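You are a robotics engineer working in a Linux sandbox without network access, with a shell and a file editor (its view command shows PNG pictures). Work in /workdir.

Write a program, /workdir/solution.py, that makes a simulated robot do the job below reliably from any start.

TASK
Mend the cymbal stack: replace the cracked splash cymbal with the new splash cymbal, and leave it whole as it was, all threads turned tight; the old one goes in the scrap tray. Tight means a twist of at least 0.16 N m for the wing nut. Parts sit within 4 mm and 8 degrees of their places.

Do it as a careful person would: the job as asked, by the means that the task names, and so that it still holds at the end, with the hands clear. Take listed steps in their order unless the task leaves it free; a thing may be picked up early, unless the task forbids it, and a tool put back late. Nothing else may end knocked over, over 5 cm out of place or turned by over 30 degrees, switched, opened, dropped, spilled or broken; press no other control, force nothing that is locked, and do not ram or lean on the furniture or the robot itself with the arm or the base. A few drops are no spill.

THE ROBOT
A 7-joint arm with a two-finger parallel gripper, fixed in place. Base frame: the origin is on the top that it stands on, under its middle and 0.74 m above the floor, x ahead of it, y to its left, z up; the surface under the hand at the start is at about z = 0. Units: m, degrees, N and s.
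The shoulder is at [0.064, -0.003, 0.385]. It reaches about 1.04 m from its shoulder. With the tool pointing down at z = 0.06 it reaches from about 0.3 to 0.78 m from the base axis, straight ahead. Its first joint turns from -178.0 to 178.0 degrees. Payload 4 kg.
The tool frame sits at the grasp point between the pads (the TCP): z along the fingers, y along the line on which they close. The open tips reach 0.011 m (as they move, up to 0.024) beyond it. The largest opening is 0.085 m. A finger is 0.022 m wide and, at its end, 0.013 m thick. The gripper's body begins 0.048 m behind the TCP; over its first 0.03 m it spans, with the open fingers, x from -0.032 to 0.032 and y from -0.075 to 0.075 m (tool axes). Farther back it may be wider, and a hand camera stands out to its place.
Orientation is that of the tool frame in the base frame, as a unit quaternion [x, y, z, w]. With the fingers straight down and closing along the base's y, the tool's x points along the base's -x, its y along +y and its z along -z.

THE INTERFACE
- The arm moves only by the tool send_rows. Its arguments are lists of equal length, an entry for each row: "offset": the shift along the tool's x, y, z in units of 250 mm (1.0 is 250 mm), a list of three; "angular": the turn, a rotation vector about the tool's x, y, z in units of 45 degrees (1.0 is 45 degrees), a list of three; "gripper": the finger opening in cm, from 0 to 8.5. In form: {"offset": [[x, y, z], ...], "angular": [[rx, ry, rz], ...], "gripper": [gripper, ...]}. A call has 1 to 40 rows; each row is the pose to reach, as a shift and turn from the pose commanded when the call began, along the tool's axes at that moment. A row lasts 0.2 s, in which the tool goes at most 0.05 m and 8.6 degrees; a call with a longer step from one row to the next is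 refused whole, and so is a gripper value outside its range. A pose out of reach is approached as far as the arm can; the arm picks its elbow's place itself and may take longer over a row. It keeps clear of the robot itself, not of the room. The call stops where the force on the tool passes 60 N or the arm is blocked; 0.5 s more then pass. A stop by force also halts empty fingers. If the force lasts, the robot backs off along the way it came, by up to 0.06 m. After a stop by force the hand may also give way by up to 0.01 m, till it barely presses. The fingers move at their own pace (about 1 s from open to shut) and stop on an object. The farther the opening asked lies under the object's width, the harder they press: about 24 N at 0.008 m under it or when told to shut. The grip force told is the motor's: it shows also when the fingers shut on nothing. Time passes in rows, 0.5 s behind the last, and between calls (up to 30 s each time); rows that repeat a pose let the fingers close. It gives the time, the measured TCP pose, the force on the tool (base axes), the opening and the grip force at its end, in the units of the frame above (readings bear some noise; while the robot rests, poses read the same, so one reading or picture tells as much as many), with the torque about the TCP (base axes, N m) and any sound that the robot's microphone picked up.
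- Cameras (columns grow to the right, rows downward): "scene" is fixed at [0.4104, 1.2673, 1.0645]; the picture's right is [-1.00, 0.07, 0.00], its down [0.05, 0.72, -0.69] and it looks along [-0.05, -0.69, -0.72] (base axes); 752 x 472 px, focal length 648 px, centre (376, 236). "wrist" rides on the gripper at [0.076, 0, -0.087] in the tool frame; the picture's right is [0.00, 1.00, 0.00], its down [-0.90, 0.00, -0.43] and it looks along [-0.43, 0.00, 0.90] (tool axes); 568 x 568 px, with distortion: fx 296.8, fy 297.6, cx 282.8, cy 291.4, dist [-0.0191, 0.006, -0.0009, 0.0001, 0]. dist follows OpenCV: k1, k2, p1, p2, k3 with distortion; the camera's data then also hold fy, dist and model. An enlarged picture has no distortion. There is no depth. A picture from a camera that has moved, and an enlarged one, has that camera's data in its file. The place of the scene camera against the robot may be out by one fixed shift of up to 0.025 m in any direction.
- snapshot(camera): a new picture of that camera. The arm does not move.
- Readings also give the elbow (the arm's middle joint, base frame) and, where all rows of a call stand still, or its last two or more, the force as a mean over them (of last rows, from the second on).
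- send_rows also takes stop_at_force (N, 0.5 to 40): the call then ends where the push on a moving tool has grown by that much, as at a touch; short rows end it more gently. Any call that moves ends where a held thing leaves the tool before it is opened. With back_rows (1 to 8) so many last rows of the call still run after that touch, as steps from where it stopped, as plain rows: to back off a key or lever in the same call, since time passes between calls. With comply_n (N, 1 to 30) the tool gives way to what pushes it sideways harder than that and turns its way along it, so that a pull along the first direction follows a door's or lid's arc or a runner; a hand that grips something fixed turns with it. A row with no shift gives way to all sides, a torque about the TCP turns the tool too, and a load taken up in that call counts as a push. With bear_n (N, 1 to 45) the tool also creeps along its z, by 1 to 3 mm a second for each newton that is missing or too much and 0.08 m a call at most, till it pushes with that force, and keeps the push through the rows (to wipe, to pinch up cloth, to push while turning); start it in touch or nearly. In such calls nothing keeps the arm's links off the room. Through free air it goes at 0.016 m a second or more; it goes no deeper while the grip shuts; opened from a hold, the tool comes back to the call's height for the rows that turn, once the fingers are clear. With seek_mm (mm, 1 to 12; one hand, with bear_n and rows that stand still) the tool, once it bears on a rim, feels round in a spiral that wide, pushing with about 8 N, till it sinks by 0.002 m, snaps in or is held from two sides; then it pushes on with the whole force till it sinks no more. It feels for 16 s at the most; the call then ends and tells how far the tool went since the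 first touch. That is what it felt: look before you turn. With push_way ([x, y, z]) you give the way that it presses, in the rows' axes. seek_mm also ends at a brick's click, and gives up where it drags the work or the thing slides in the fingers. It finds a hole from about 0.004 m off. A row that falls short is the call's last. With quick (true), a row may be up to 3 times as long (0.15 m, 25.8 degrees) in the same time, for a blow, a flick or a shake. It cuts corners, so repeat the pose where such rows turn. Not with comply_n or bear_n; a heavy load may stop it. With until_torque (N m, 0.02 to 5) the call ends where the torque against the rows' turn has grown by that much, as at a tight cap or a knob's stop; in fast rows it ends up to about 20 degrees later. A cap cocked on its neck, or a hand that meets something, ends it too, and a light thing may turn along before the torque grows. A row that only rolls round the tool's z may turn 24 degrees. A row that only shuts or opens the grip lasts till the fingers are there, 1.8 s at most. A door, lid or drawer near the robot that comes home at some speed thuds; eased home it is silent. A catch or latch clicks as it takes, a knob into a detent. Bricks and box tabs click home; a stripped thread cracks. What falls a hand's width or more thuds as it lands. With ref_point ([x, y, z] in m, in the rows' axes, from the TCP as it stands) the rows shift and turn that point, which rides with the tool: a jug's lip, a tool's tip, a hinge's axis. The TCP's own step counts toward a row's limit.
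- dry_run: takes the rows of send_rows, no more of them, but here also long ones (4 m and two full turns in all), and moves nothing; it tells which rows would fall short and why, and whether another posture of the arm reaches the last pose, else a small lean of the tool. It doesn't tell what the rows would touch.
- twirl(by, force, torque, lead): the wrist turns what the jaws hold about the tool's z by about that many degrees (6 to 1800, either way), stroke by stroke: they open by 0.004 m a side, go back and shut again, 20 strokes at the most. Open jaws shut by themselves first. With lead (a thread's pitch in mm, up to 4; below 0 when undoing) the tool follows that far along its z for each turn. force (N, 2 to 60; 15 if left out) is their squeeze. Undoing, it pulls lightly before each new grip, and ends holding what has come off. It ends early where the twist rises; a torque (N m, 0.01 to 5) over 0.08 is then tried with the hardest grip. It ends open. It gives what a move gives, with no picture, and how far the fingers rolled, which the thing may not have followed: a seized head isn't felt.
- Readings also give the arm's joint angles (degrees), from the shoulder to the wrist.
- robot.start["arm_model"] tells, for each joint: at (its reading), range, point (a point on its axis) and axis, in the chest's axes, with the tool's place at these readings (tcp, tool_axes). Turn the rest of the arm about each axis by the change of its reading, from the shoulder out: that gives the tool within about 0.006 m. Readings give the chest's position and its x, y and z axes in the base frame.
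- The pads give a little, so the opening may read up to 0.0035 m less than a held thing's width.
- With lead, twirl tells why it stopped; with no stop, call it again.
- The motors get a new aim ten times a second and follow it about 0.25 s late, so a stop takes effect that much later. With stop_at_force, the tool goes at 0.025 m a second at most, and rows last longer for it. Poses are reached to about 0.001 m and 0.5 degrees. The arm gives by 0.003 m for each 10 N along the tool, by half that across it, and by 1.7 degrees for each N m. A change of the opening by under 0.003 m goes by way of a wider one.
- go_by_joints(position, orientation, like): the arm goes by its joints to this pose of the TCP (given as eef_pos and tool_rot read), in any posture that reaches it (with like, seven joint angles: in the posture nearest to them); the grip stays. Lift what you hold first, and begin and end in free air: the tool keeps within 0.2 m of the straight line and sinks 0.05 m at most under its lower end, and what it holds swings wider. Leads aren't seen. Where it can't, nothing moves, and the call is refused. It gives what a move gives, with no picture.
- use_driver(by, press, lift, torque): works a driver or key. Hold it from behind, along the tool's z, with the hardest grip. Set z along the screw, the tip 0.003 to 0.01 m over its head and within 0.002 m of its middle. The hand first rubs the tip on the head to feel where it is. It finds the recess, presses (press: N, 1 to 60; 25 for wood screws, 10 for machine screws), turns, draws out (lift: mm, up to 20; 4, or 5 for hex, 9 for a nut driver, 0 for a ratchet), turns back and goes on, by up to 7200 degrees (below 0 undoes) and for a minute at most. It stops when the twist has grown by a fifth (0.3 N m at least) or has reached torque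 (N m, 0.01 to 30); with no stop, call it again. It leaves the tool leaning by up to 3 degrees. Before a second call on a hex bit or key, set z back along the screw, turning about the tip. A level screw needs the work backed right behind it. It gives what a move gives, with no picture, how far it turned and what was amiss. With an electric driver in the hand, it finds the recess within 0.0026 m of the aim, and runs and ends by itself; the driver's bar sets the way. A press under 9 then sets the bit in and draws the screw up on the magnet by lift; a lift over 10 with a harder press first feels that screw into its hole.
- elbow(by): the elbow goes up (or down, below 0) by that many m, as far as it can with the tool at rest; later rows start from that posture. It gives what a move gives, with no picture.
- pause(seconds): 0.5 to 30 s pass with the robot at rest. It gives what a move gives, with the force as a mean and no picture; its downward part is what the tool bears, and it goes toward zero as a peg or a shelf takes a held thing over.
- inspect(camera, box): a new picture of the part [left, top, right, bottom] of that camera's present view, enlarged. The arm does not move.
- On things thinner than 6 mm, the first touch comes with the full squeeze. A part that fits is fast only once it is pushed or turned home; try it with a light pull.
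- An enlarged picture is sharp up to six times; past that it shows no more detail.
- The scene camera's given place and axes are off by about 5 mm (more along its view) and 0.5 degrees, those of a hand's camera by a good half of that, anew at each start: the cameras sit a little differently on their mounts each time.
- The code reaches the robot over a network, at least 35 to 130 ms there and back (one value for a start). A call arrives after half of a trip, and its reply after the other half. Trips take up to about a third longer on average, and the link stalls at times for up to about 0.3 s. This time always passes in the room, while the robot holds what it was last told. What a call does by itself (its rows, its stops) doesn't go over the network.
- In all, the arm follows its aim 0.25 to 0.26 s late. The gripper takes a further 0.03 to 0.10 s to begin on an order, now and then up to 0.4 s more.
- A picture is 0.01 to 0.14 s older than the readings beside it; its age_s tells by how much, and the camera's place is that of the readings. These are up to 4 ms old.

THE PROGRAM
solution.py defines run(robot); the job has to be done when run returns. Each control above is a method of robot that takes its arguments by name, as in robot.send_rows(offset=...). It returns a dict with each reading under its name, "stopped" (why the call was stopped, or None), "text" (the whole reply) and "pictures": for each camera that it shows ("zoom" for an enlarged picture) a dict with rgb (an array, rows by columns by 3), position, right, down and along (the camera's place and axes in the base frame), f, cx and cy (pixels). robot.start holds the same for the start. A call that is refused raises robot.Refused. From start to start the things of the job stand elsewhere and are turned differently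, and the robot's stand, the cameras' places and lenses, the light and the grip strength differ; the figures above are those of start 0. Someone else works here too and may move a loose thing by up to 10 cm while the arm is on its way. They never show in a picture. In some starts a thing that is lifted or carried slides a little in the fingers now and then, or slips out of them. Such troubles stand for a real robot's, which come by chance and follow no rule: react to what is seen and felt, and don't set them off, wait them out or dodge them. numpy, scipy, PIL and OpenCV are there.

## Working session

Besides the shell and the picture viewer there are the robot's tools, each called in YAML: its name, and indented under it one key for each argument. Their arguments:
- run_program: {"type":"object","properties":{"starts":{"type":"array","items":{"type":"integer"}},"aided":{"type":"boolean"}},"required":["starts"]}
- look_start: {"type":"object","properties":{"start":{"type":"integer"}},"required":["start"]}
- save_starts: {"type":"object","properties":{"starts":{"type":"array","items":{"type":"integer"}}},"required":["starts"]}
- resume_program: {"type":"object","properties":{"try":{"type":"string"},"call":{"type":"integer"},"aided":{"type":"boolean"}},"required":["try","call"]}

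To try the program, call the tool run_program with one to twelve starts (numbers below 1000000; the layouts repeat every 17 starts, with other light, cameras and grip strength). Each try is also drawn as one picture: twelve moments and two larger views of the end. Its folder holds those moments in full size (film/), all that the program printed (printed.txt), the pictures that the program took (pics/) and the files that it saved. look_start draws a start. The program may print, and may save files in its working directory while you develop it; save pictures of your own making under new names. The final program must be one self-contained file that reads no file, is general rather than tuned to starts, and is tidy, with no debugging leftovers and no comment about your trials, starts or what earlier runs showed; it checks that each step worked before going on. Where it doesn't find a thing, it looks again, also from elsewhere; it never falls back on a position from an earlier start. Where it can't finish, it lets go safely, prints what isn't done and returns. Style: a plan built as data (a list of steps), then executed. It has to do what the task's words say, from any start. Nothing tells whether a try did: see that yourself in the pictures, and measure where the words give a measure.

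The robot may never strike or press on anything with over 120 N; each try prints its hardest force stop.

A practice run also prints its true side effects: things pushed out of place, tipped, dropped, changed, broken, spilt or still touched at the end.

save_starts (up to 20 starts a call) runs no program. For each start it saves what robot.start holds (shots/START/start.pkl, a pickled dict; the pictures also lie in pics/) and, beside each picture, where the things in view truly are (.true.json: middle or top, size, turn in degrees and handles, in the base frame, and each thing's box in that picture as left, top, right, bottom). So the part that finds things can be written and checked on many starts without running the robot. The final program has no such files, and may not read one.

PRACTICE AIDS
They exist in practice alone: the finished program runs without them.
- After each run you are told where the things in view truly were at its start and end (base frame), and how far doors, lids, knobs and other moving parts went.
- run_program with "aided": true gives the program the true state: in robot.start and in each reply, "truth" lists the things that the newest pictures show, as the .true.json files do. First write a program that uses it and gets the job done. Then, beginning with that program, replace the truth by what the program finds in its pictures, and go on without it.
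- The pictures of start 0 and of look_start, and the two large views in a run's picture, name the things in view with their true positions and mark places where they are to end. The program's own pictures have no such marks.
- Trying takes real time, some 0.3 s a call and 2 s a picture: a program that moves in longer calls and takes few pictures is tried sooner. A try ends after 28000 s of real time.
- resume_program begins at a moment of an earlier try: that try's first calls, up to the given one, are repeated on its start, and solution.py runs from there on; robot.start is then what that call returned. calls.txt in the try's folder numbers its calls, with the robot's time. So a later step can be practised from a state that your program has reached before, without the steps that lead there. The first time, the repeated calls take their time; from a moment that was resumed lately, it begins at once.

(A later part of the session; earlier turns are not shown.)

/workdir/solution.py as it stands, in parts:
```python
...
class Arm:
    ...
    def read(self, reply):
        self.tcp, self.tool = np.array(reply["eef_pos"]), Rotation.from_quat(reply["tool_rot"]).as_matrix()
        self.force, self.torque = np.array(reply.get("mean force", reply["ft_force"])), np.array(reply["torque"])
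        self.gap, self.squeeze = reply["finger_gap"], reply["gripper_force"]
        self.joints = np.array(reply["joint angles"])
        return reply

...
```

```bash
cd /workdir && ls && wc -l src/*.py && cat dev/build.sh && dev/build.sh && python3 -c "import ast;ast.parse(open('solution.py').read())" && wc -l solution.py
```

```text
dev
pics
runs
shots
solution.py
src
start0
v
  104 src/a_head.py
  363 src/b_motion.py
  182 src/c_view.py
  227 src/d_find.py
  223 src/e_parts.py
  833 src/f_job.py
 1932 total
#!/bin/bash
cd /workdir
if [ "$1" = final ]; then cat src/[a-y]_*.py > solution.py; else cat src/[a-y]_*.py dev/probe.py > solution.py; fi
python3 -m pyflakes solution.py 2>/dev/null; python3 -c "import ast;ast.parse(open('solution.py').read())"; wc -l solution.py
2032 solution.py
2032 solution.py
```

```bash
cd /workdir && cat src/a_head.py src/b_motion.py
```

```text
"""Mend the cymbal stack: swap the cracked splash for the new one and screw the stack up again.

The nut and the felt are handled from above.  The cymbals are wider than the jaws, so they are
pinched by the rim with the hand on its side; the top felt rides along in the cup of the chime.
Units: m, degrees, N, N m.  Heights of parts are given above the table.
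"""
import contextlib
import copy
import dataclasses
import itertools
import math
from dataclasses import dataclass

import cv2
import numpy as np
from scipy import ndimage, signal
from scipy.spatial.transform import Rotation

UP = np.array([0.0, 0.0, 1.0])

# The parts.
SPLASH_RADIUS, SPLASH_HEIGHT = 0.076, 0.017
CHIME_RADIUS, CHIME_HEIGHT, CHIME_FOOT = 0.054, 0.020, 0.0205
FELT_RADIUS, FELT_HEIGHT, FELT_BORE = 0.019, 0.012, 0.00525
HUB_RADIUS, HUB_HEIGHT, NUT_BORE = 0.011, 0.016, 0.0045
WING_RADIUS, WING_THICKNESS, NUT_HEIGHT = 0.025, 0.0044, 0.023
WING = np.array([(0.011, 0.0035), (0.022, 0.0105), (0.0245, 0.018), (0.021, 0.0225), (0.016, 0.0205), (0.011, 0.0155)])
SHEET = 0.0015
TRAY_HALF, TRAY_FLOOR, TRAY_RIM = 0.098, 0.004, 0.026
CHART_HEIGHT = 0.28
SILL_REACH, SILL_FOOT, SILL_TOP = 0.027, 0.125, 0.165
BRIM_OVER_EDGE = 0.022

# The heights at which their bores begin, and the rod.
HOLDER_SEAT, SPLASH_SEAT, FELT_SEAT, CHIME_SEAT, NUT_SEAT = 0.0805, 0.1075, 0.109, 0.121, 0.136
HOLDER_TOP, THREAD_TOP, ROD_TOP = 0.091, 0.144, 0.150
STAND_TIERS = [(0.06, 0.0, 0.016), (0.021, 0.0, SPLASH_SEAT), (0.005, 0.0, ROD_TOP)]
HOLDER_TIERS = [(0.05, 0.0, 0.016), (0.019, 0.0, HOLDER_SEAT), (0.005, 0.0, HOLDER_TOP)]
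THREAD_PITCH = 0.00125
TIGHT = 0.16

# The robot: its hand in tool axes, and its own stand in the base frame.
TIP_REACH, FINGER_HALF = 0.0235, 0.011
HAND_SPHERES = np.array([
    [0, 0, -0.115, 0.044], [0, 0, -0.075, 0.038], [0, 0.05, -0.055, 0.022], [0, -0.05, -0.055, 0.022],
    [0, 0.038, -0.012, 0.016], [0, -0.038, -0.012, 0.016], [0, 0, 0.008, 0.018],
    [0.08, 0, -0.098, 0.03], [-0.06, 0, -0.11, 0.03], [0.05, 0.02, -0.165, 0.032], [0.05, -0.02, -0.165, 0.032]])
PLATFORM = np.array([[-0.09, -0.11, 0.068], [0.12, 0.218, 0.102]])
PEDESTAL = [(np.array([0.064, 0.0]), 0.05, 0.07, 0.15), (np.zeros(2), 0.11, -1.0, 0.07)]
MAST = [(np.array([-0.058, 0.169]), 0.035, 0.07, 2.0), (np.array([-0.058, 0.169]), 0.085, 0.6, 2.0)]


class Trouble(Exception):
    """A step did not work out."""


class Slipped(Trouble):
    """The part is no longer in the fingers."""


# ----------------------------------------------------------------------------------------------
# Geometry

def ahead(heading):
    return np.array([math.cos(math.radians(heading)), math.sin(math.radians(heading)), 0.0])


def heading_of(vector):
    return math.degrees(math.atan2(vector[1], vector[0]))


def at(place, z):
    return np.array([place[0], place[1], z])


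def apart(a, b):
    return math.hypot(a[0] - b[0], a[1] - b[1])


def turn(vector):
    return Rotation.from_rotvec(vector, degrees=True).as_matrix()


def facing(heading, pitch=90.0, side=1):
    """Tool axes with the fingers pitched down along a heading, closing in that upright plane."""
    cos, sin = math.cos(math.radians(pitch)), math.sin(math.radians(pitch))
    z = ahead(heading) * cos - UP * sin
    y = side * (ahead(heading) * sin + UP * cos)
    return np.column_stack([np.cross(y, z), y, z])


def outside(*gaps):
    """Signed distance to a prism, from the signed distances along its separate directions."""
    gaps = np.stack(np.broadcast_arrays(*gaps))
    return np.linalg.norm(np.maximum(gaps, 0), axis=0) + np.minimum(gaps.max(0), 0)


def off_drums(points, drums):
    """Signed distance to the nearest of some upright drums (centre, radius, foot, top)."""
    z = points[..., 2]
    return np.min([outside(np.linalg.norm(points[..., :2] - centre, axis=-1) - radius, np.maximum(foot - z, z - top))
                   for centre, radius, foot, top in drums], axis=0)


# ----------------------------------------------------------------------------------------------
# Kinematics and planning

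class Chain:
    """The arm's kinematics, for many postures at once."""

    def __init__(self, start):
        model, chest = start["arm_model"], np.array(start["chest position"])
        self.zero = np.array(model["at"])
        self.limits = np.array(model["range"])
        self.points = np.array(model["point"]) + chest
        self.hinges = np.array(model["axis"]) / np.linalg.norm(model["axis"], axis=1)[:, None]
        self.tcp = np.array(model["tcp"]) + chest
        self.axes = np.array(model["tool_axes"]).T
        joints, _, tcp, axes = (value[0] for value in self.frames(np.zeros((1, 7))))
        self.shoulder, self.upright = at(joints[0], joints[1, 2]), axes
        self.upper, self.fore, self.hand = np.diff([joints[1, 2], joints[3, 2], joints[5, 2], tcp[2]])

    def frames(self, q):
        """Joint points, joint axes, TCP and tool axes of each posture."""
        rot, shift = np.tile(np.eye(3), (len(q), 1, 1)), np.zeros((len(q), 3))
        joints, hinges = [], []
        for i in range(7):
            joints.append(rot @ self.points[i] + shift)
            hinges.append(rot @ self.hinges[i])
            rot = rot @ turn((q[:, i] - self.zero[i])[:, None] * self.hinges[i])
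            shift = joints[-1] - rot @ self.points[i]
        return np.stack(joints, 1), np.stack(hinges, 1), rot @ self.tcp + shift, rot @ self.axes

    def follow(self, q, places, axes, rounds=4):
        """The nearest postures that reach the poses, and by how much they miss."""
        for _ in range(rounds):
            joints, hinges, tcp, tool = self.frames(q)
            twist = Rotation.from_matrix(axes @ tool.transpose(0, 2, 1)).as_rotvec()
            miss = np.hstack([places - tcp, 0.3 * twist])
            jac = np.concatenate([np.cross(hinges, tcp[:, None] - joints), 0.3 * hinges], axis=2)
            pull = np.linalg.solve(jac.transpose(0, 2, 1) @ jac + 1e-4 * np.eye(6), miss[..., None])
            q = q + np.clip(np.degrees(jac @ pull)[..., 0], -25, 25)
        return q, np.linalg.norm(miss, axis=1)

    def postures(self, places, axes, swivels):
        """Elbow-up postures for the poses, with the elbow swung aside by the given angles."""
        line = places - self.hand * axes[:, :, 2] - self.shoulder
        span = np.linalg.norm(line, axis=1)
        line /= span[:, None]
        span = np.clip(span, 0.15, self.upper + self.fore - 0.005)
        lift = np.arccos((self.upper ** 2 + span ** 2 - self.fore ** 2) / (2 * self.upper * span))
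        bend = 180 - np.degrees(np.arccos((self.upper ** 2 + self.fore ** 2 - span ** 2) / (2 * self.upper * self.fore)))
        hinge = np.cross(UP, line)
        hinge = Rotation.from_rotvec(line * np.radians(swivels)[:, None]).apply(hinge / np.linalg.norm(hinge, axis=1)[:, None])
        upper = Rotation.from_rotvec(-hinge * lift[:, None]).apply(line)
        arm = np.stack([np.cross(hinge, upper), hinge, upper], axis=2)
        wrist = (arm @ turn(bend[:, None] * np.array([0, 1.0, 0]))).transpose(0, 2, 1) @ axes @ self.upright.T
        q = np.column_stack([self.euler(arm) * [1, 1, -1], bend, self.euler(wrist) * [-1, 1, -1]])
        return self.follow(q, places, axes)

    @staticmethod
    def euler(m):
        return np.degrees(np.column_stack([np.arctan2(m[:, 1, 2], m[:, 0, 2]), np.arccos(np.clip(m[:, 2, 2], -1, 1)),
                                           np.arctan2(m[:, 2, 1], -m[:, 2, 0])]))

    def slack(self, q):
        """Degrees left to the nearest joint limit."""
        return np.minimum(q - self.limits[:, 0], self.limits[:, 1] - q).min(axis=1)

    def spheres(self, q, load):
        """Centres and radii of spheres round the links, then round the hand and its load."""
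        joints, _, tcp, tool = self.frames(q)
        links = [(1, 3, 0.056, (0.25, 0.45, 0.65, 0.82, 1)), (3, 5, 0.05, (0.2, 0.4, 0.6, 0.8, 1)), (5, 6, 0.045, (0.3, 0.6, 0.9))]
        centres = [joints[:, a] + k * (joints[:, b] - joints[:, a]) for a, b, _, ks in links for k in ks]
        radii = [radius for _, _, radius, ks in links for _ in ks]
        hand = np.vstack([HAND_SPHERES, load])
        centres = np.concatenate([np.stack(centres, 1), tcp[:, None] + hand[:, :3] @ tool.transpose(0, 2, 1)], axis=1)
        return centres, np.r_[radii, hand[:, 3]], len(radii)


class Room:
    """What the arm must keep clear of, and where the table is free."""

    CELL = 0.005

    def __init__(self):
        self.things = {}
        self.tray = self.wall = None
        self.cells = self.table_top = self.table_margin = self.tall_distance = self.unseen = None

    def chart(self, cells, table, floor, tall):
        """Takes in a map of bare table, open floor and tall things; away from the floor, a wall with a sill runs along the table."""
        spots = cells[table]
        normal = min((ahead(heading)[:2] for heading in range(180)), key=lambda way: np.ptp(spots @ way))
        beyond = np.sign((cells - spots.mean(0)) @ normal)
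        normal *= 1 if beyond[tall].sum() >= beyond[floor].sum() else -1
        self.cells, self.wall = cells, (normal, (spots @ normal).max())
        outline = cv2.convexHull(np.argwhere(table)[:, ::-1].astype(np.int32))
        self.table_top = cv2.fillConvexPoly(np.zeros(table.shape, np.float32), outline, 1.0)
        self.table_margin = ndimage.distance_transform_edt(table) * self.CELL
        self.tall_distance = ndimage.distance_transform_edt(~tall) * self.CELL if tall.any() else np.ones(tall.shape)
        self.unseen = ndimage.uniform_filter((~table & ~floor).astype(float), 15)

    def note(self, name, place, tiers):
        """Takes in a round thing as tiers of (radius, foot, top)."""
        self.things[name] = [(np.array(place[:2]), *tier) for tier in tiers]

    def tiers(self, ignore):
        return [tier for name, tiers in self.things.items() if name not in ignore for tier in tiers]

    def lookup(self, grid, points):
        cells = (points[..., :2] - self.cells[0, 0]) / self.CELL
        return ndimage.map_coordinates(grid, [cells[..., 1], cells[..., 0]], order=1, mode="nearest")

    def off_tray(self, points):
        centre, heading = self.tray
        local = np.abs((points[..., :2] - centre) @ turn(UP * heading)[:2, :2]) - TRAY_HALF
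        return outside(local[..., 0], local[..., 1])

    def vacant(self, cells, ignore):
        """Where there is table or tray, and nothing that is known stands on it."""
        points = np.insert(cells, 2, 0.01, axis=-1)
        return (self.lookup(self.table_top, points) > 0.5) & (self.distance(points, ("tray", *ignore)) > 0.002)

    def screen(self, view, ignore):
        """The view without what the known things cover."""
        for centre, radius, foot, top in self.tiers(ignore):
            view.hide_drum(centre, radius + 0.002, foot, top)
        return view

    def distance(self, points, ignore=()):
        """Distance from each point to the nearest obstacle other than the table and the mast."""
        z = points[..., 2]
        gaps = [outside(*np.moveaxis(np.abs(points - PLATFORM.mean(0)) - np.ptp(PLATFORM, axis=0) / 2, -1, 0)),
                off_drums(points, PEDESTAL + self.tiers(ignore))]
        if self.tray is not None and "tray" not in ignore:
            gaps.append(outside(self.off_tray(points), z - TRAY_RIM))
        if self.tall_distance is not None:
            gaps.append(outside(self.lookup(self.tall_distance, points), z - CHART_HEIGHT))
        if self.wall is not None:
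            before = self.wall[1] - points[..., :2] @ self.wall[0]
            gaps += [before, outside(before - SILL_REACH, np.maximum(SILL_FOOT - z, z - SILL_TOP))]
        return np.min(gaps, axis=0)


@dataclass
class Station:
    """One way to do a bit of work: the poses that the hand passes, the first one in free air."""
    poses: list
    way: object = None
    cost: float = 0.0
    posture: np.ndarray = None


class Planner:
    """Chooses among stations and finds joint paths between them."""

    SWIVELS = (0, -12, 12, -25, 25, -40, 40)
    SQUEEZE = 40

    def __init__(self, chain, room):
        self.chain, self.room = chain, room
        self.load = np.zeros((0, 4))
        self.bumps = []

    def clearance(self, q, ignore=None):
        """Least gap of each posture.

        At work (ignore given) the hand may be at the table and the ignored things, and the arm steers its own elbow past the mast.
        """
        centres, radii, links = self.chain.spheres(q, self.load)
        arm, hand = centres[:, :links], centres[:, links:]
        gaps = np.hstack([self.room.distance(arm), self.room.distance(hand, ignore or ())]) - radii
        table, mast = centres[..., 2] - radii, off_drums(centres, MAST) - radii
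        if ignore is not None:
            table, mast[:, :links] = table[:, :links], np.maximum(mast[:, :links], -0.01)
        return np.hstack([gaps, table, mast]).min(axis=1)

    def rank(self, stations, now, ignore=()):
        """The stations that the arm can work at, each with its best posture, the best first; a tight squeeze comes last."""
        if not stations:
            return []
        count = len(self.SWIVELS)
        places = np.repeat([[pose[0] for pose in station.poses] for station in stations], count, axis=0)
        axes = np.repeat([[pose[1] for pose in station.poses] for station in stations], count, axis=0)
        swivels = np.tile(self.SWIVELS, len(stations))
        first, miss = self.chain.postures(places[:, 0], axes[:, 0], swivels)
        q, gap, slack, wrist = first, self.clearance(first), self.chain.slack(first), np.abs(first[:, 5])
        for i in range(1, places.shape[1]):
            swing = Rotation.from_matrix(axes[:, i] @ axes[:, i - 1].transpose(0, 2, 1)).as_rotvec(degrees=True)
            for k in (0.5, 1.0):
                place = places[:, i - 1] + k * (places[:, i] - places[:, i - 1])
                q, off = self.chain.follow(q, place, turn(k * swing) @ axes[:, i - 1])
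                miss, gap = np.maximum(miss, off), np.minimum(gap, self.clearance(q, ignore))
                slack, wrist = np.minimum(slack, self.chain.slack(q)), np.minimum(wrist, np.abs(q[:, 5]))
        cost = (np.repeat([station.cost for station in stations], count) + (np.maximum(0.045 - gap, 0) / 0.02) ** 2
                + (np.maximum(15 - slack, 0) / 8) ** 2 + (np.maximum(25 - wrist, 0) / 12) ** 2
                + (swivels / 35) ** 2 + np.abs(first - now).max(axis=1) / 300)
        wrists = places - self.chain.hand * axes[..., 2]
        for bump in self.bumps:
            cost += 30 * np.exp(-(np.linalg.norm(wrists - bump, axis=2).min(axis=1) / 0.15) ** 2)
        if self.room.unseen is not None:
            cost += 2 * (self.room.lookup(self.room.unseen, wrists) * (wrists[..., 2] < 0.3)).max(axis=1)
        cost += self.SQUEEZE * np.where(gap < -0.004, gap / -0.004, 0)
        cost[(miss > 0.002) | (gap < -0.02) | (slack < 0)] = np.inf
        ranked = []
        for i, station in enumerate(stations):
            best = i * count + np.argmin(cost[i * count:(i + 1) * count])
            if np.isfinite(cost[best]):
                ranked.append(Station(station.poses, station.way, cost[best], first[best]))
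        return sorted(ranked, key=lambda station: station.cost)

    def sweep(self, station):
        """Spheres (x, y, z, radius) round all that the arm passes at a station."""
        q, spheres = station.posture[None], []
        for place, axes in station.poses:
            q = self.chain.follow(q, place[None], axes[None], rounds=8)[0]
            centres, radii, _ = self.chain.spheres(q, self.load)
            spheres.append(np.c_[centres[0], radii])
        return np.vstack(spheres)

    def path(self, start, goal, level=None, roundabout=False):
        """Postures that lead from one to the other in the clear; a tool direction given as level stays near upright."""
        ends = np.array([start, goal])
        need = min(0.01 if roundabout else 0.02, self.clearance(ends).min() - 0.004)
        _, _, places, axes = self.chain.frames(ends)

        def fit(route):
            q = np.vstack([np.linspace(a, b, int(np.abs(a - b).max() / 2) + 2) for a, b in zip(route, route[1:])])
            tipped = level is not None and (self.chain.frames(q)[3] @ level)[:, 2].min() < math.cos(math.radians(28))
            return not tipped and self.chain.slack(np.array(route[1:])).min() >= 0 and self.clearance(q).min() >= need

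        routes = [[start, goal]]
        for height in (0.22, 0.26, 0.32, 0.38, 0.44):
            raised = np.column_stack([places[:, :2], np.maximum(places[:, 2], height)])
            a, b = self.chain.follow(ends, raised, axes, rounds=8)[0]
            routes += [[start, a, goal], [start, b, goal], [start, a, b, goal]]
        scatter = np.random.default_rng(0).normal(size=(150, 7)) * np.linspace(5, 30, 150)[:, None]
        routes += [[start, via, goal] for via in ends.mean(0) + scatter]
        if roundabout:
            firsts, lasts = ([via for via in end + scatter[::-2] if fit([end, via])][:16] for end in ends)
            routes += [[start, a, b, goal] for a, b in itertools.product(firsts, lasts)]
        return next((route[1:] for route in routes if fit(route)), None)

    def risk(self, route):
        """The cost of carrying a load along a route: it grows with how far and how high that goes."""
        places = self.chain.frames(np.vstack([np.linspace(a, b, 10) for a, b in zip(route, route[1:])]))[2]
        way, height = np.linalg.norm(np.diff(places, axis=0), axis=1).sum(), places[:, 2].max() - places[[0, -1], 2].max()
        return (2 * way + 20 * height) * (len(self.load) > 0)


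# ----------------------------------------------------------------------------------------------
# Moving

class Arm:
    """Moves in the base frame; place and axes are what was commanded, tcp and tool what is measured."""

    def __init__(self, robot, planner):
        self.robot, self.planner = robot, planner
        self.read(robot.start)
        self.place, self.axes = self.tcp, self.tool
        self.opening = 0.0 if self.squeeze > 5 else min(self.gap, 0.085)

    def read(self, reply):
        self.tcp, self.tool = np.array(reply["eef_pos"]), Rotation.from_quat(reply["tool_rot"]).as_matrix()
        self.force, self.torque = np.array(reply.get("mean force", reply["ft_force"])), np.array(reply["torque"])
        self.gap, self.squeeze = reply["finger_gap"], reply["gripper_force"]
        self.joints = np.array(reply["joint angles"])
        return reply

    def finish(self, reply, place, axes):
        """Takes in the reply to a move; True where the move ran to its end."""
        self.read(reply)
        why = reply["stopped"] or ""
        short = "out of reach" in reply["text"]
        if "asked" in why and np.allclose(axes, self.axes):
            way = place - self.place
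            self.place = self.place + way * np.clip((self.tcp - self.place) @ way / max(way @ way, 1e-9), 0, 1)
        else:
            self.place, self.axes = (self.tcp, self.tool) if why or short else (place, axes)
        if "left the tool" in why:
            raise Slipped("the part left the fingers")
        if why and "asked" not in why:
            self.planner.bumps.append(self.tcp - self.planner.chain.hand * self.tool[:, 2])
            raise Trouble(why)
        if short and np.linalg.norm(place - self.tcp) > 0.004 and not why:
            raise Trouble("a pose was out of reach")
        return not why

    def send(self, rows, **options):
        """Runs rows of (place, axes, opening)."""
        for i in range(0, len(rows), 40):
            batch = rows[i:i + 40]
            reply = self.robot.send_rows(
                offset=[(self.axes.T @ (place - self.place) / 0.25).tolist() for place, _, _ in batch],
                angular=[(Rotation.from_matrix(self.axes.T @ axes).as_rotvec(degrees=True) / 45).tolist() for _, axes, _ in batch],
                gripper=[100 * float(opening) for _, _, opening in batch], **options)
            self.opening = batch[-1][2]
            if not self.finish(reply, *batch[-1][:2]):
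                return False
        return True

    def line(self, place, axes=None, opening=None, step=0.03, angle=8.0):
        """Rows from the commanded pose straight to another."""
        axes = self.axes if axes is None else axes
        opening = self.opening if opening is None else opening
        swing = Rotation.from_matrix(self.axes.T @ axes).as_rotvec(degrees=True)
        count = max(1, math.ceil(max(np.linalg.norm(place - self.place) / step, np.linalg.norm(swing) / angle)))
        return [(self.place + k * (place - self.place), self.axes @ turn(k * swing), opening)
                for k in np.arange(1, count + 1) / count]

    def move(self, place, axes=None, opening=None, step=0.03, angle=8.0, rest=0, **options):
        rows = self.line(place, axes, opening, step, angle)
        return self.send(rows + rows[-1:] * rest, **options)

    def shift(self, by, **options):
        return self.move(self.place + by, **options)

    def grip(self, opening):
        self.move(self.place, opening=opening, rest=1)

    def settle(self, target, point=np.zeros(3), within=0.0005, tries=5):
        """Works the play out of the joints until a point that rides with the tool is at the target."""
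        for _ in range(tries):
            miss = target - self.tcp - self.tool @ point
            if np.linalg.norm(miss * [1, 1, 0.5]) < within:
                break
            self.shift(miss * (1.0 if np.linalg.norm(miss) > 0.003 else 0.65))

    def seek(self, force, width):
        """Bears on a rim and feels round for the hole in it."""
        self.read(self.robot.send_rows(offset=[[0, 0, 0]] * 3, angular=[[0, 0, 0]] * 3, gripper=[100 * self.opening] * 3,
                                       bear_n=force, seek_mm=1000 * width))
        self.place, self.axes = self.tcp, self.tool

    def go(self, stations, ignore=(), level=None):
        """Goes to the first pose of the best station that it finds a way to, and returns that station."""
        choices = []
        for roundabout, station in itertools.product((False, True), self.planner.rank(stations, self.joints, ignore)[:8]):
            if choices and (roundabout or station.cost >= min(choices)[0]):
                break
            route = self.planner.path(self.joints, station.posture, level, roundabout)
            if route is not None:
                choices.append((station.cost + self.planner.risk([self.joints] + route), len(choices), station, route))
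        if not choices:
            raise Trouble("no clear way for the arm")
        *_, station, route = min(choices)
        self.travel(route, station.poses[0])
        return station

    def travel(self, route, pose):
        legs, last = [], self.joints
        for posture in route:
            count = math.ceil((np.abs(posture - last) / [45, 45, 60, 45, 90, 60, 360]).max() + 1e-6)
            legs += list(np.linspace(last, posture, count + 1)[1:])
            last = posture
        _, _, places, axes = self.planner.chain.frames(np.array(legs))
        places[-1], axes[-1] = pose
        for posture, place, tool in zip(legs, places, axes):
            try:
                reply = self.robot.go_by_joints(position=place.tolist(), like=posture.tolist(),
                                                orientation=Rotation.from_matrix(tool).as_quat().tolist())
                self.finish(reply, place, tool)
            except self.robot.Refused:
                self.move(place, tool)
```

```bash
cd /workdir && cat src/c_view.py src/d_find.py
```

```text
# ----------------------------------------------------------------------------------------------
# Pictures

def camera_pose(picture):
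    axes = np.column_stack([picture[key] for key in ("right", "down", "along")])
    return np.array(picture["position"], float), Rotation.from_matrix(axes).as_matrix()


class View:
    """A picture with its camera, which rides on a mount (place, axes) on the pose (tcp, tool)."""

    def __init__(self, picture, mount, tcp=np.zeros(3), tool=np.eye(3)):
        self.rgb = np.asarray(picture["rgb"], np.float32)
        self.focal = np.array([picture["f"], picture.get("fy", picture["f"])], float)
        self.centre = np.array([picture["cx"], picture["cy"]], float)
        self.warp = np.array(picture.get("dist", np.zeros(5)), float)
        self.clear = np.pad(np.ones(np.subtract(self.rgb.shape[:2], 4), np.uint8), 2)
        self.tcp, self.tool = tcp, tool
        self.remount(mount)

    def remount(self, mount):
        self.place, self.axes = self.tcp + self.tool @ mount[0], self.tool @ mount[1]

    def project(self, points):
        local = (points - self.place) @ self.axes
        x, y = (np.clip(local[..., i] / np.maximum(local[..., 2], 1e-3), -2, 2) for i in (0, 1))
        k1, k2, p1, p2, k3 = self.warp
        r2 = x * x + y * y
        radial = 1 + r2 * (k1 + r2 * (k2 + r2 * k3))
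        bent = [x * radial + 2 * p1 * x * y + p2 * (r2 + 2 * x * x), y * radial + p1 * (r2 + 2 * y * y) + 2 * p2 * x * y]
        return np.stack(bent, axis=-1) * self.focal + self.centre

    def scale(self, points):
        """Pixels per metre at the points."""
        return self.focal[0] / np.maximum((points - self.place) @ self.axes[:, 2], 0.01)

    def hide(self, points):
        """Leaves out what a convex body covers."""
        cv2.fillConvexPoly(self.clear, cv2.convexHull(np.round(self.project(points)).astype(np.int32)), 0)

    def hide_drum(self, centre, radius, foot, top):
        self.hide(np.vstack([circle(at(centre, z), radius, count=24) for z in (foot, top)]))

    def reds(self):
        """The same view with nothing in it but how red things are, so that glints make no edges."""
        view = copy.copy(self)
        view.rgb = np.dstack([np.maximum(self.rgb[..., 0] - self.rgb[..., 1:].max(axis=2), 0)] * 3)
        return view

    def hull(self, points, count):
        """The outline of the convex body round the points, as seen from here."""
        order = cv2.convexHull(self.project(points).astype(np.float32), returnPoints=False)[:, 0]
        corners = points[np.r_[order, order[0]]]
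        along = np.r_[0, np.cumsum(np.linalg.norm(np.diff(corners, axis=0), axis=1))]
        return np.column_stack([np.interp(np.linspace(0, along[-1], count, endpoint=False), along, line) for line in corners.T])

    def hide_hand(self, gap, margin=0.0015):
        """Leaves out the palm, and the pad, heel and link of each finger."""
        half, tip = gap / 2, TIP_REACH - 0.013 * (gap / 0.085) ** 3
        bodies = [[(0.036, 0.0, 0.1, -0.064), (0.036, 0.0, 0.1, -0.08)],
                  [(0.011, half, half + 0.008, tip), (0.011, half, half + 0.014, tip - 0.04)],
                  [(0.0135, half, half + 0.04, tip - 0.034), (0.0135, half + 0.03 + 0.3 * half, 0.1, -0.07)],
                  [(0.0195, half, half + 0.02, tip - 0.04), (0.0195, 0.004 + 0.25 * half, 0.035 + half, -0.075)]]
        for side, body in itertools.product((1, -1), bodies):
            corners = [(sign * (x + margin), side * y, z + margin) for x, inner, outer, z in body
                       for sign in (1, -1) for y in (inner - margin, outer + margin)]
            self.hide(self.tcp + np.array(corners) @ self.tool.T)

    def sample(self, pixels, image=None):
        """Colours at a table of pixels, and whether each is in plain view."""
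        u, v = pixels[..., 0].astype(np.float32), pixels[..., 1].astype(np.float32)
        colours = cv2.remap(self.rgb if image is None else image, u, v, cv2.INTER_LINEAR, borderMode=cv2.BORDER_REPLICATE)
        return colours, cv2.remap(self.clear, u, v, cv2.INTER_NEAREST) > 0

    def overhead(self, cells, z):
        """The picture as seen from straight above, true to scale at that height."""
        return self.sample(self.project(np.dstack([cells, np.full(cells.shape[:2], z)])))

    def edges(self, outline, reach):
        """The strongest edge across each point of a closed outline, within reach: pixel, normal and strength."""
        pixels, scale = self.project(outline), self.scale(outline)
        along = np.roll(pixels, -1, axis=0) - np.roll(pixels, 1, axis=0)
        along /= np.linalg.norm(along, axis=1)[:, None] + 1e-9
        normals = along[:, ::-1] * [1, -1]
        normals *= np.sign(((pixels - pixels.mean(0)) * normals).sum())
        span = max(reach * np.median(scale), 2.0)
        steps = np.arange(-span - 2, span + 2.1, 0.5)
        probes = pixels[:, None] + steps[:, None] * normals[:, None]
        strips = [self.sample(probes + k * along[:, None]) for k in (-1.5, 0, 1.5)]
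        colours = ndimage.gaussian_filter1d(np.mean([strip[0] for strip in strips], axis=0), 1.6, axis=1, order=1)
        slope = 2 * np.linalg.norm(colours, axis=2) * strips[1][1]
        peaks = (slope[:, 1:-1] >= slope[:, :-2]) & (slope[:, 1:-1] > slope[:, 2:]) & (np.abs(steps[1:-1]) <= span)
        rating = np.sqrt(slope[:, 1:-1]) * peaks * (1 - 0.4 * (steps[1:-1] / (span + 2)) ** 2)
        rows, best = np.arange(len(pixels)), rating.argmax(axis=1) + 1
        before, peak, after = (slope[rows, best + k] for k in (-1, 0, 1))
        offset = steps[best] + 0.25 * (after - before) / np.maximum(2 * peak - before - after, 1e-6) * (rating.max(axis=1) > 0)
        strength = peak * (rating.max(axis=1) > 0) * (before * after > 0)
        return pixels + offset[:, None] * normals, normals, strength, strips[1][1][:, len(steps) // 2]


def grid(centre, half, cell):
    steps = np.arange(-half, half + cell / 2, cell)
    return np.dstack(np.meshgrid(centre[0] + steps, centre[1] + steps))


def circle(centre, radius, axes=np.eye(3), count=120):
    angles = np.linspace(0, 2 * np.pi, count, endpoint=False)
    return centre + radius * np.column_stack([np.cos(angles), np.sin(angles)]) @ axes[:, :2].T


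def tint(colours):
    """Hue in degrees (red is 0), saturation and brightness."""
    hsv = cv2.cvtColor(np.ascontiguousarray(colours, np.float32) / 255, cv2.COLOR_RGB2HSV)
    return (hsv[..., 0] + 90) % 360 - 90, hsv[..., 1], hsv[..., 2]


def painted(colours, paint):
    """Where the colours are those of a paint: a range of hue, and a least saturation."""
    hue, saturation, brightness = tint(colours)
    return (hue > paint[0]) & (hue < paint[1]) & (saturation > paint[2]) & (brightness > 0.1)


def grain(colours, clear):
    """The direction across the edge in each cell, as a doubled angle; its size is near 1 on a plain edge."""
    down, right = np.gradient(cv2.GaussianBlur(np.sqrt(colours), (0, 0), 0.8), axis=(0, 1))
    slope = right + 1j * down
    return (slope ** 2).sum(2) / ((np.abs(slope) ** 2).sum(2) + 0.25 ** 2) * clear


def offsets(reach, cell):
    return grid((0, 0), (math.ceil(reach / cell) + 1) * cell, cell) @ [1, 1j]


def band(distance, low, high, cell):
    return np.clip(np.minimum(distance - low, high - distance) / cell + 0.5, 0, 1)


def ring_pattern(radius, cell):
    spots = offsets(radius + cell, cell)
    return band(np.abs(spots), radius - cell, radius + cell, cell) * np.exp(2j * np.angle(spots))


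def wing_pattern(heading, cell):
    way = np.exp(1j * math.radians(heading))
    spots = offsets(WING_RADIUS, cell) / way
    return (-way ** 2 * band(np.abs(spots.real), HUB_RADIUS + 0.002, WING_RADIUS - 0.001, cell)
            * band(np.abs(spots.imag), WING_THICKNESS / 2 - cell, WING_THICKNESS / 2 + cell, cell))


def match(field, pattern):
    """For each cell, how well the pattern round it agrees with the field (1 is fully)."""
    kernel = np.conj(pattern[::-1, ::-1]) / np.abs(pattern).sum()
    return signal.fftconvolve(field.astype(np.complex64), kernel.astype(np.complex64), "same").real


def fit_outlines(outlines, guess, spread, reaches, noise=0.0003):
    """Fits outlines to the edges in their pictures.

    outlines(values) lists (view, points, swell); guess and spread tell what is known of the values beforehand.
    Gives the values, their uncertainty, and for each outline the share of it that lies on an edge.
    """
    values = np.array(guess, float)
    for reach in reaches:
        found = [view.edges(points, reach) for view, points, _ in outlines(values)]

        def gaps(trial):
            return [((view.project(points) - pixels) * normals).sum(1) / view.scale(points) + swell
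                    for (view, points, swell), (pixels, normals, _, _) in zip(outlines(trial), found)]

        weights = np.concatenate([np.clip((strength - 1.5) / 6, 0, 1) for _, _, strength, _ in found])
        width = max(reach / 4, noise)
        for _ in range(4):
            miss = np.concatenate(gaps(values))
            jac = np.column_stack([np.concatenate(gaps(values + 0.01 * step)) - miss for step in np.diag(spread)]) / 0.01
            trust = weights / (1 + (miss / width) ** 2) ** 2 / (3 * width) ** 2
            information = jac.T @ (jac * trust[:, None]) + np.eye(len(values))
            values = values - spread * np.linalg.solve(information, jac.T @ (trust * miss) + (values - guess) / spread)
    shares = [((np.abs(gap) < 2 * noise) & (strength > 3) & seen).sum() / max(seen.sum(), 0.3 * len(seen))
              for gap, (_, _, strength, seen) in zip(gaps(values), found)]
    return values, spread * np.sqrt(np.diag(np.linalg.inv(information))), shares


# ----------------------------------------------------------------------------------------------
# Finding things

RED, GOLD, BRONZE, BLUE = (-25, 14, 0.28), (28, 62, 0.5), (15, 45, 0.3), (205, 245, 0.35)


@dataclass
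class Sighting:
    place: np.ndarray
    score: float
    heading: float = 0.0
    tilt: float = 0.0


def likeliest(sightings):
    return max(sightings, key=lambda sighting: sighting.score)


def covered(view, cells, paint, patch, cell):
    """For each cell, a weight that is 1 where enough of a ring (inner, outer, height) round it shows the paint."""
    inner, outer, z = patch
    colours, clear = view.overhead(cells, z)
    share = match(painted(colours, paint) & clear, band(np.abs(offsets(outer, cell)), inner, outer, cell))
    return np.clip(0.3 + share / 0.4, 0, 1)


class Look:
    """How a thing looks from above; scores tells for each cell how likely it stands there, and how it would be turned."""
    tilt = 0.0

    def spot(self, view, near, half, base=0.0, free=None):
        """The best place for the thing within a square, at that height, and where free(cells) allows."""
        cells = grid(near, half + self.reach + 3 * self.cell, self.cell)
        score, heading = self.scores(view, cells, base)
        score[np.abs(cells - near[:2]).max(axis=2) > half] = 0
        if free:
            score[~free(cells)] = 0
        peak = np.unravel_index(score.argmax(), score.shape)
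        return Sighting(at(cells[peak], base), float(score[peak]), float(heading[peak]), self.tilt)


@dataclass(frozen=True)
class Round(Look):
    """A round thing: its edges (radius, height), and a ring (inner, outer, height) of its paint."""
    rims: tuple
    cell: float
    paint: tuple = None
    patch: tuple = None

    @property
    def reach(self):
        return max(max(self.rims)[0], WING_RADIUS)

    def scores(self, view, cells, base):
        score = np.mean([match(grain(*view.overhead(cells, base + z)), ring_pattern(radius, self.cell))
                         for radius, z in self.rims], axis=0)
        if self.paint:
            score *= covered(view, cells, self.paint, np.add(self.patch, (0, 0, base)), self.cell)
        return score, np.zeros_like(score)

    def refine(self, view, place):
        """The place to a fraction of a millimetre."""
        def outlines(values):
            return [(view, circle(at(values, place[2] + z), radius), values[2]) for radius, z in self.rims]
        values = fit_outlines(outlines, [*place[:2], 0], np.array([0.003, 0.003, 0.0003]), (0.002, 0.0012, 0.0008))[0]
        return at(values, place[2])


class Winged(Round):
    """A round thing with two wings."""

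    def scores(self, view, cells, base):
        field = grain(*view.overhead(cells, base + NUT_HEIGHT - 0.002))
        headings = np.arange(0, 180, 6)
        wings = np.array([match(field, wing_pattern(heading, self.cell)) for heading in headings])
        return 0.6 * super().scores(view, cells, base)[0] + 0.4 * wings.max(axis=0), headings[wings.argmax(axis=0)]


@dataclass(frozen=True)
class Tumbled(Look):
    """The wing nut at rest, tipped about its wings and rolled about its bore; its middle, between the wing tips, is so high."""
    height: float
    tilt: float = 0.0
    roll: float = 0.0
    cell, reach = 0.0008, 0.03
    drum, middle, wings = (HUB_RADIUS, HUB_HEIGHT, NUT_BORE), WING[2, 1], (1, -1)

    def pattern(self, heading, sight):
        """Its edges as they are seen along a line of sight."""
        radius, height, bore = self.drum
        axes = turn(heading * UP) @ turn([self.tilt, 0, 0]) @ turn(self.roll * UP)
        far, near = sorted((0 * UP, height * UP), key=lambda end: -sight @ axes @ end)
        bodies = [(80, np.array([(side * x, y * WING_THICKNESS, z) for x, z in WING for y in (-0.5, 0.5)])) for side in self.wings]
        bodies += [(160, np.vstack([circle(far, radius), circle(near, radius)])), (240, circle(near, radius)), (160, circle(near, bore))]
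        sketch = np.zeros((*offsets(self.reach, self.cell).shape, 1), np.uint8)
        for shade, body in bodies:
            points = (body - self.middle * UP) @ axes.T
            corners = (points - points[:, 2:] * sight / sight[2])[:, :2] / self.cell + len(sketch) // 2
            cv2.fillConvexPoly(sketch, cv2.convexHull(np.round(16 * corners).astype(np.int32)), shade, cv2.LINE_AA, 4)
        return grain(np.dstack([(sketch / 160) ** 2] * 3), True)

    def scores(self, view, cells, base):
        field = grain(*view.overhead(cells, base + self.height))
        sight = at(cells.mean(axis=(0, 1)), base) - view.place
        headings = np.arange(0, 360, 6)
        scores = np.array([match(field, self.pattern(heading, sight)) for heading in headings])
        return scores.max(axis=0), headings[scores.argmax(axis=0)]


class TumbledFelt(Tumbled):
    """A felt that is tipped so far."""
    cell, reach = 0.0012, 0.026
    drum, middle, wings = (FELT_RADIUS, FELT_HEIGHT, FELT_BORE), FELT_HEIGHT / 2, ()

    def scores(self, view, cells, base):
        score, heading = super().scores(view, cells, base)
        return score * covered(view, cells, RED, (0.0, 0.012, base + self.height), self.cell), heading


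SPLASH_RIM = 2 * SHEET - SPLASH_HEIGHT
NEW_LOOK = Round(((SPLASH_RADIUS, SPLASH_RIM),), 0.002, GOLD, (0.025, 0.07, -0.01))
OLD_LOOK = Round(((SPLASH_RADIUS, SPLASH_RIM),), 0.002, BRONZE, (0.025, 0.07, -0.01))
FELT_LOOK = Round(((FELT_RADIUS, FELT_HEIGHT), (FELT_BORE, FELT_HEIGHT)), 0.001, RED, (0.007, 0.017, FELT_HEIGHT))
SEATED_FELT_LOOK = dataclasses.replace(FELT_LOOK, rims=FELT_LOOK.rims[:1])
CHIME_LOOK = Round(((CHIME_RADIUS, CHIME_HEIGHT),), 0.001)
NUT_LOOK = Winged(((HUB_RADIUS, HUB_HEIGHT), (NUT_BORE, HUB_HEIGHT)), 0.0007)
NUT_RESTS = (Tumbled(WING[2, 1]), Tumbled(0.005, 140), *(Tumbled(HUB_RADIUS, 90, roll) for roll in (-20, 0, 20)))
FELT_RESTS = (FELT_LOOK, *(TumbledFelt(0.016, tilt) for tilt in (45, 60, 72, 82, 90)))
STACK_LOOK = Round(((CHIME_RADIUS, CHIME_SEAT + CHIME_HEIGHT), (SPLASH_RADIUS, SPLASH_SEAT + SPLASH_RIM)), 0.002,
                   RED, (0.011, 0.02, NUT_SEAT))


def calibrate(views, mount, place):
    """The hand camera's mount and the axis of the stack, from pictures of the stack taken all round it."""
    def shifted(values):
        return mount[0] + values[:3], turn(values[3:6]) @ mount[1]

    def outlines(values):
        for view in views:
            view.remount(shifted(values))
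        return [(view, circle(at(values[6 + 3 * i:], z), radius), values[8 + 3 * i])
                for view in views for i, (radius, z) in enumerate(STACK_LOOK.rims)]

    seen = np.concatenate([STACK_LOOK.spot(view, place, 0.024).place[:2] for view in views])
    rough = np.linalg.lstsq(np.vstack([np.c_[np.eye(2), -view.tool[:2, :2]] for view in views]), seen, rcond=None)[0]
    guess = np.r_[rough[2:], np.zeros(4), rough[:2], 0, rough[:2], 0]
    spread = np.r_[[0.0035] * 3, [0.35] * 3, [0.005, 0.005, 0.0002] * 2]
    values, _, shares = fit_outlines(outlines, guess, spread, (0.005, 0.003, 0.002, 0.001, 0.0006), 0.00015)
    return shifted(values), at((values[6:8] + values[9:11]) / 2, 0.0), np.mean(shares)


def disc(radius):
    return cv2.getStructuringElement(cv2.MORPH_ELLIPSE, (2 * radius + 1,) * 2)


def reshaped(mask, operation, radius):
    return cv2.morphologyEx(mask.astype(np.uint8), operation, disc(radius)) > 0


def regions(mask, least):
    labels, count = ndimage.label(mask)
    return [labels == i + 1 for i in np.flatnonzero(np.bincount(labels.ravel(), minlength=count + 1)[1:] >= least)]


def map_table(views, stack):
    """Cells round the stack, and for each: bare table, open floor, or covered by the printed chart that stands there."""
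    cells = grid(stack, 0.75, Room.CELL)
    around = np.abs(np.linalg.norm(cells - stack[:2], axis=2) - 0.14) < 0.04
    table, floor, chart = np.zeros((3, *around.shape), bool)
    for view in views:
        colours, clear = view.overhead(cells, 0.0)
        tone = np.log(cv2.GaussianBlur(colours, (0, 0), 0.7) + 6)
        shades = np.dstack([tone[..., :2] - tone[..., 1:], tone[..., 1]])
        sample = shades[around & clear][::5]
        if len(sample) < 100:
            continue
        alike = np.linalg.norm(sample[:, None, :2] - sample[:, :2], axis=2) < 0.04
        shades -= np.median(sample[alike[alike.sum(1).argmax()]], axis=0)
        warmth, slope = shades[..., :2].sum(2), np.hypot(*np.gradient(shades[..., 2]))
        plain = clear & (np.linalg.norm(shades[..., :2], axis=2) < 0.1) & (slope < 0.07)
        bare = np.zeros_like(plain)
        for region in regions(reshaped(plain, cv2.MORPH_OPEN, 1), 100):
            if (region & around).sum() > 40 and np.percentile(warmth[region & around], 25) < 0.055:
                bare |= region
        table |= bare
        floor |= reshaped(clear & (warmth > 0.4), cv2.MORPH_OPEN, 2)
        pale = clear & ~bare & (warmth > 0.06) & (warmth < 0.42) & (shades[..., 2] > -0.15)
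        for region in regions(reshaped(pale, cv2.MORPH_OPEN, 1), 200):
            board = ndimage.binary_fill_holes(reshaped(region, cv2.MORPH_CLOSE, 3))
            inside = reshaped(board, cv2.MORPH_ERODE, 3)
            if inside.sum() > 300 and (slope[inside] > 0.1).mean() > 0.1:
                chart |= board
    chart = ndimage.binary_propagation(chart & reshaped(table, cv2.MORPH_DILATE, 6), mask=chart)
    chart = reshaped(chart, cv2.MORPH_CLOSE, 14)
    for region in regions(reshaped(table, cv2.MORPH_OPEN, 6), 1):
        if chart[region].mean() < 0.6:
            chart &= ~region
    return cells, table & ~chart, floor, chart


def spot_tray(views, near, half=0.6):
    """The middle and heading of the tray, and the share of it that is seen blue."""
    cell = 0.003
    cells = grid(near, half, cell)
    blue, other = np.zeros((2, *cells.shape[:2]), bool)
    for view in views:
        colours, clear = view.overhead(cells, TRAY_RIM)
        paint = painted(colours, BLUE) & painted(view.overhead(cells, TRAY_FLOOR)[0], BLUE)
        blue |= clear & paint
        other |= clear & ~paint & ~behind_platform(view, np.dstack([cells, np.full(cells.shape[:2], TRAY_RIM)]))
    evidence = np.where(blue & ~other, 1, np.where(other & ~blue, -1, 0)).astype(np.float32)
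    best = (0.0, np.array(near[:2]), 0.0)
    for heading in range(0, 90, 3):
        spots = offsets(1.45 * TRAY_HALF, cell) * np.exp(-1j * math.radians(heading))
        score = match(evidence, 1.0 * (np.maximum(np.abs(spots.real), np.abs(spots.imag)) < TRAY_HALF))
        if score.max() > best[0]:
            best = (float(score.max()), cells[score > score.max() - 0.004].mean(0), heading)
    return Sighting(at(best[1], 0.0), best[0], best[2])


def behind_platform(view, points):
    """Where the robot's own platform is in the line of sight."""
    k = (PLATFORM[1, 2] - points[..., 2:]) / (view.place[2] - points[..., 2:])
    crossing = (points + k * (view.place - points))[..., :2]
    return ((crossing > PLATFORM[0, :2] - 0.015) & (crossing < PLATFORM[1, :2] + 0.015)).all(axis=-1)
```

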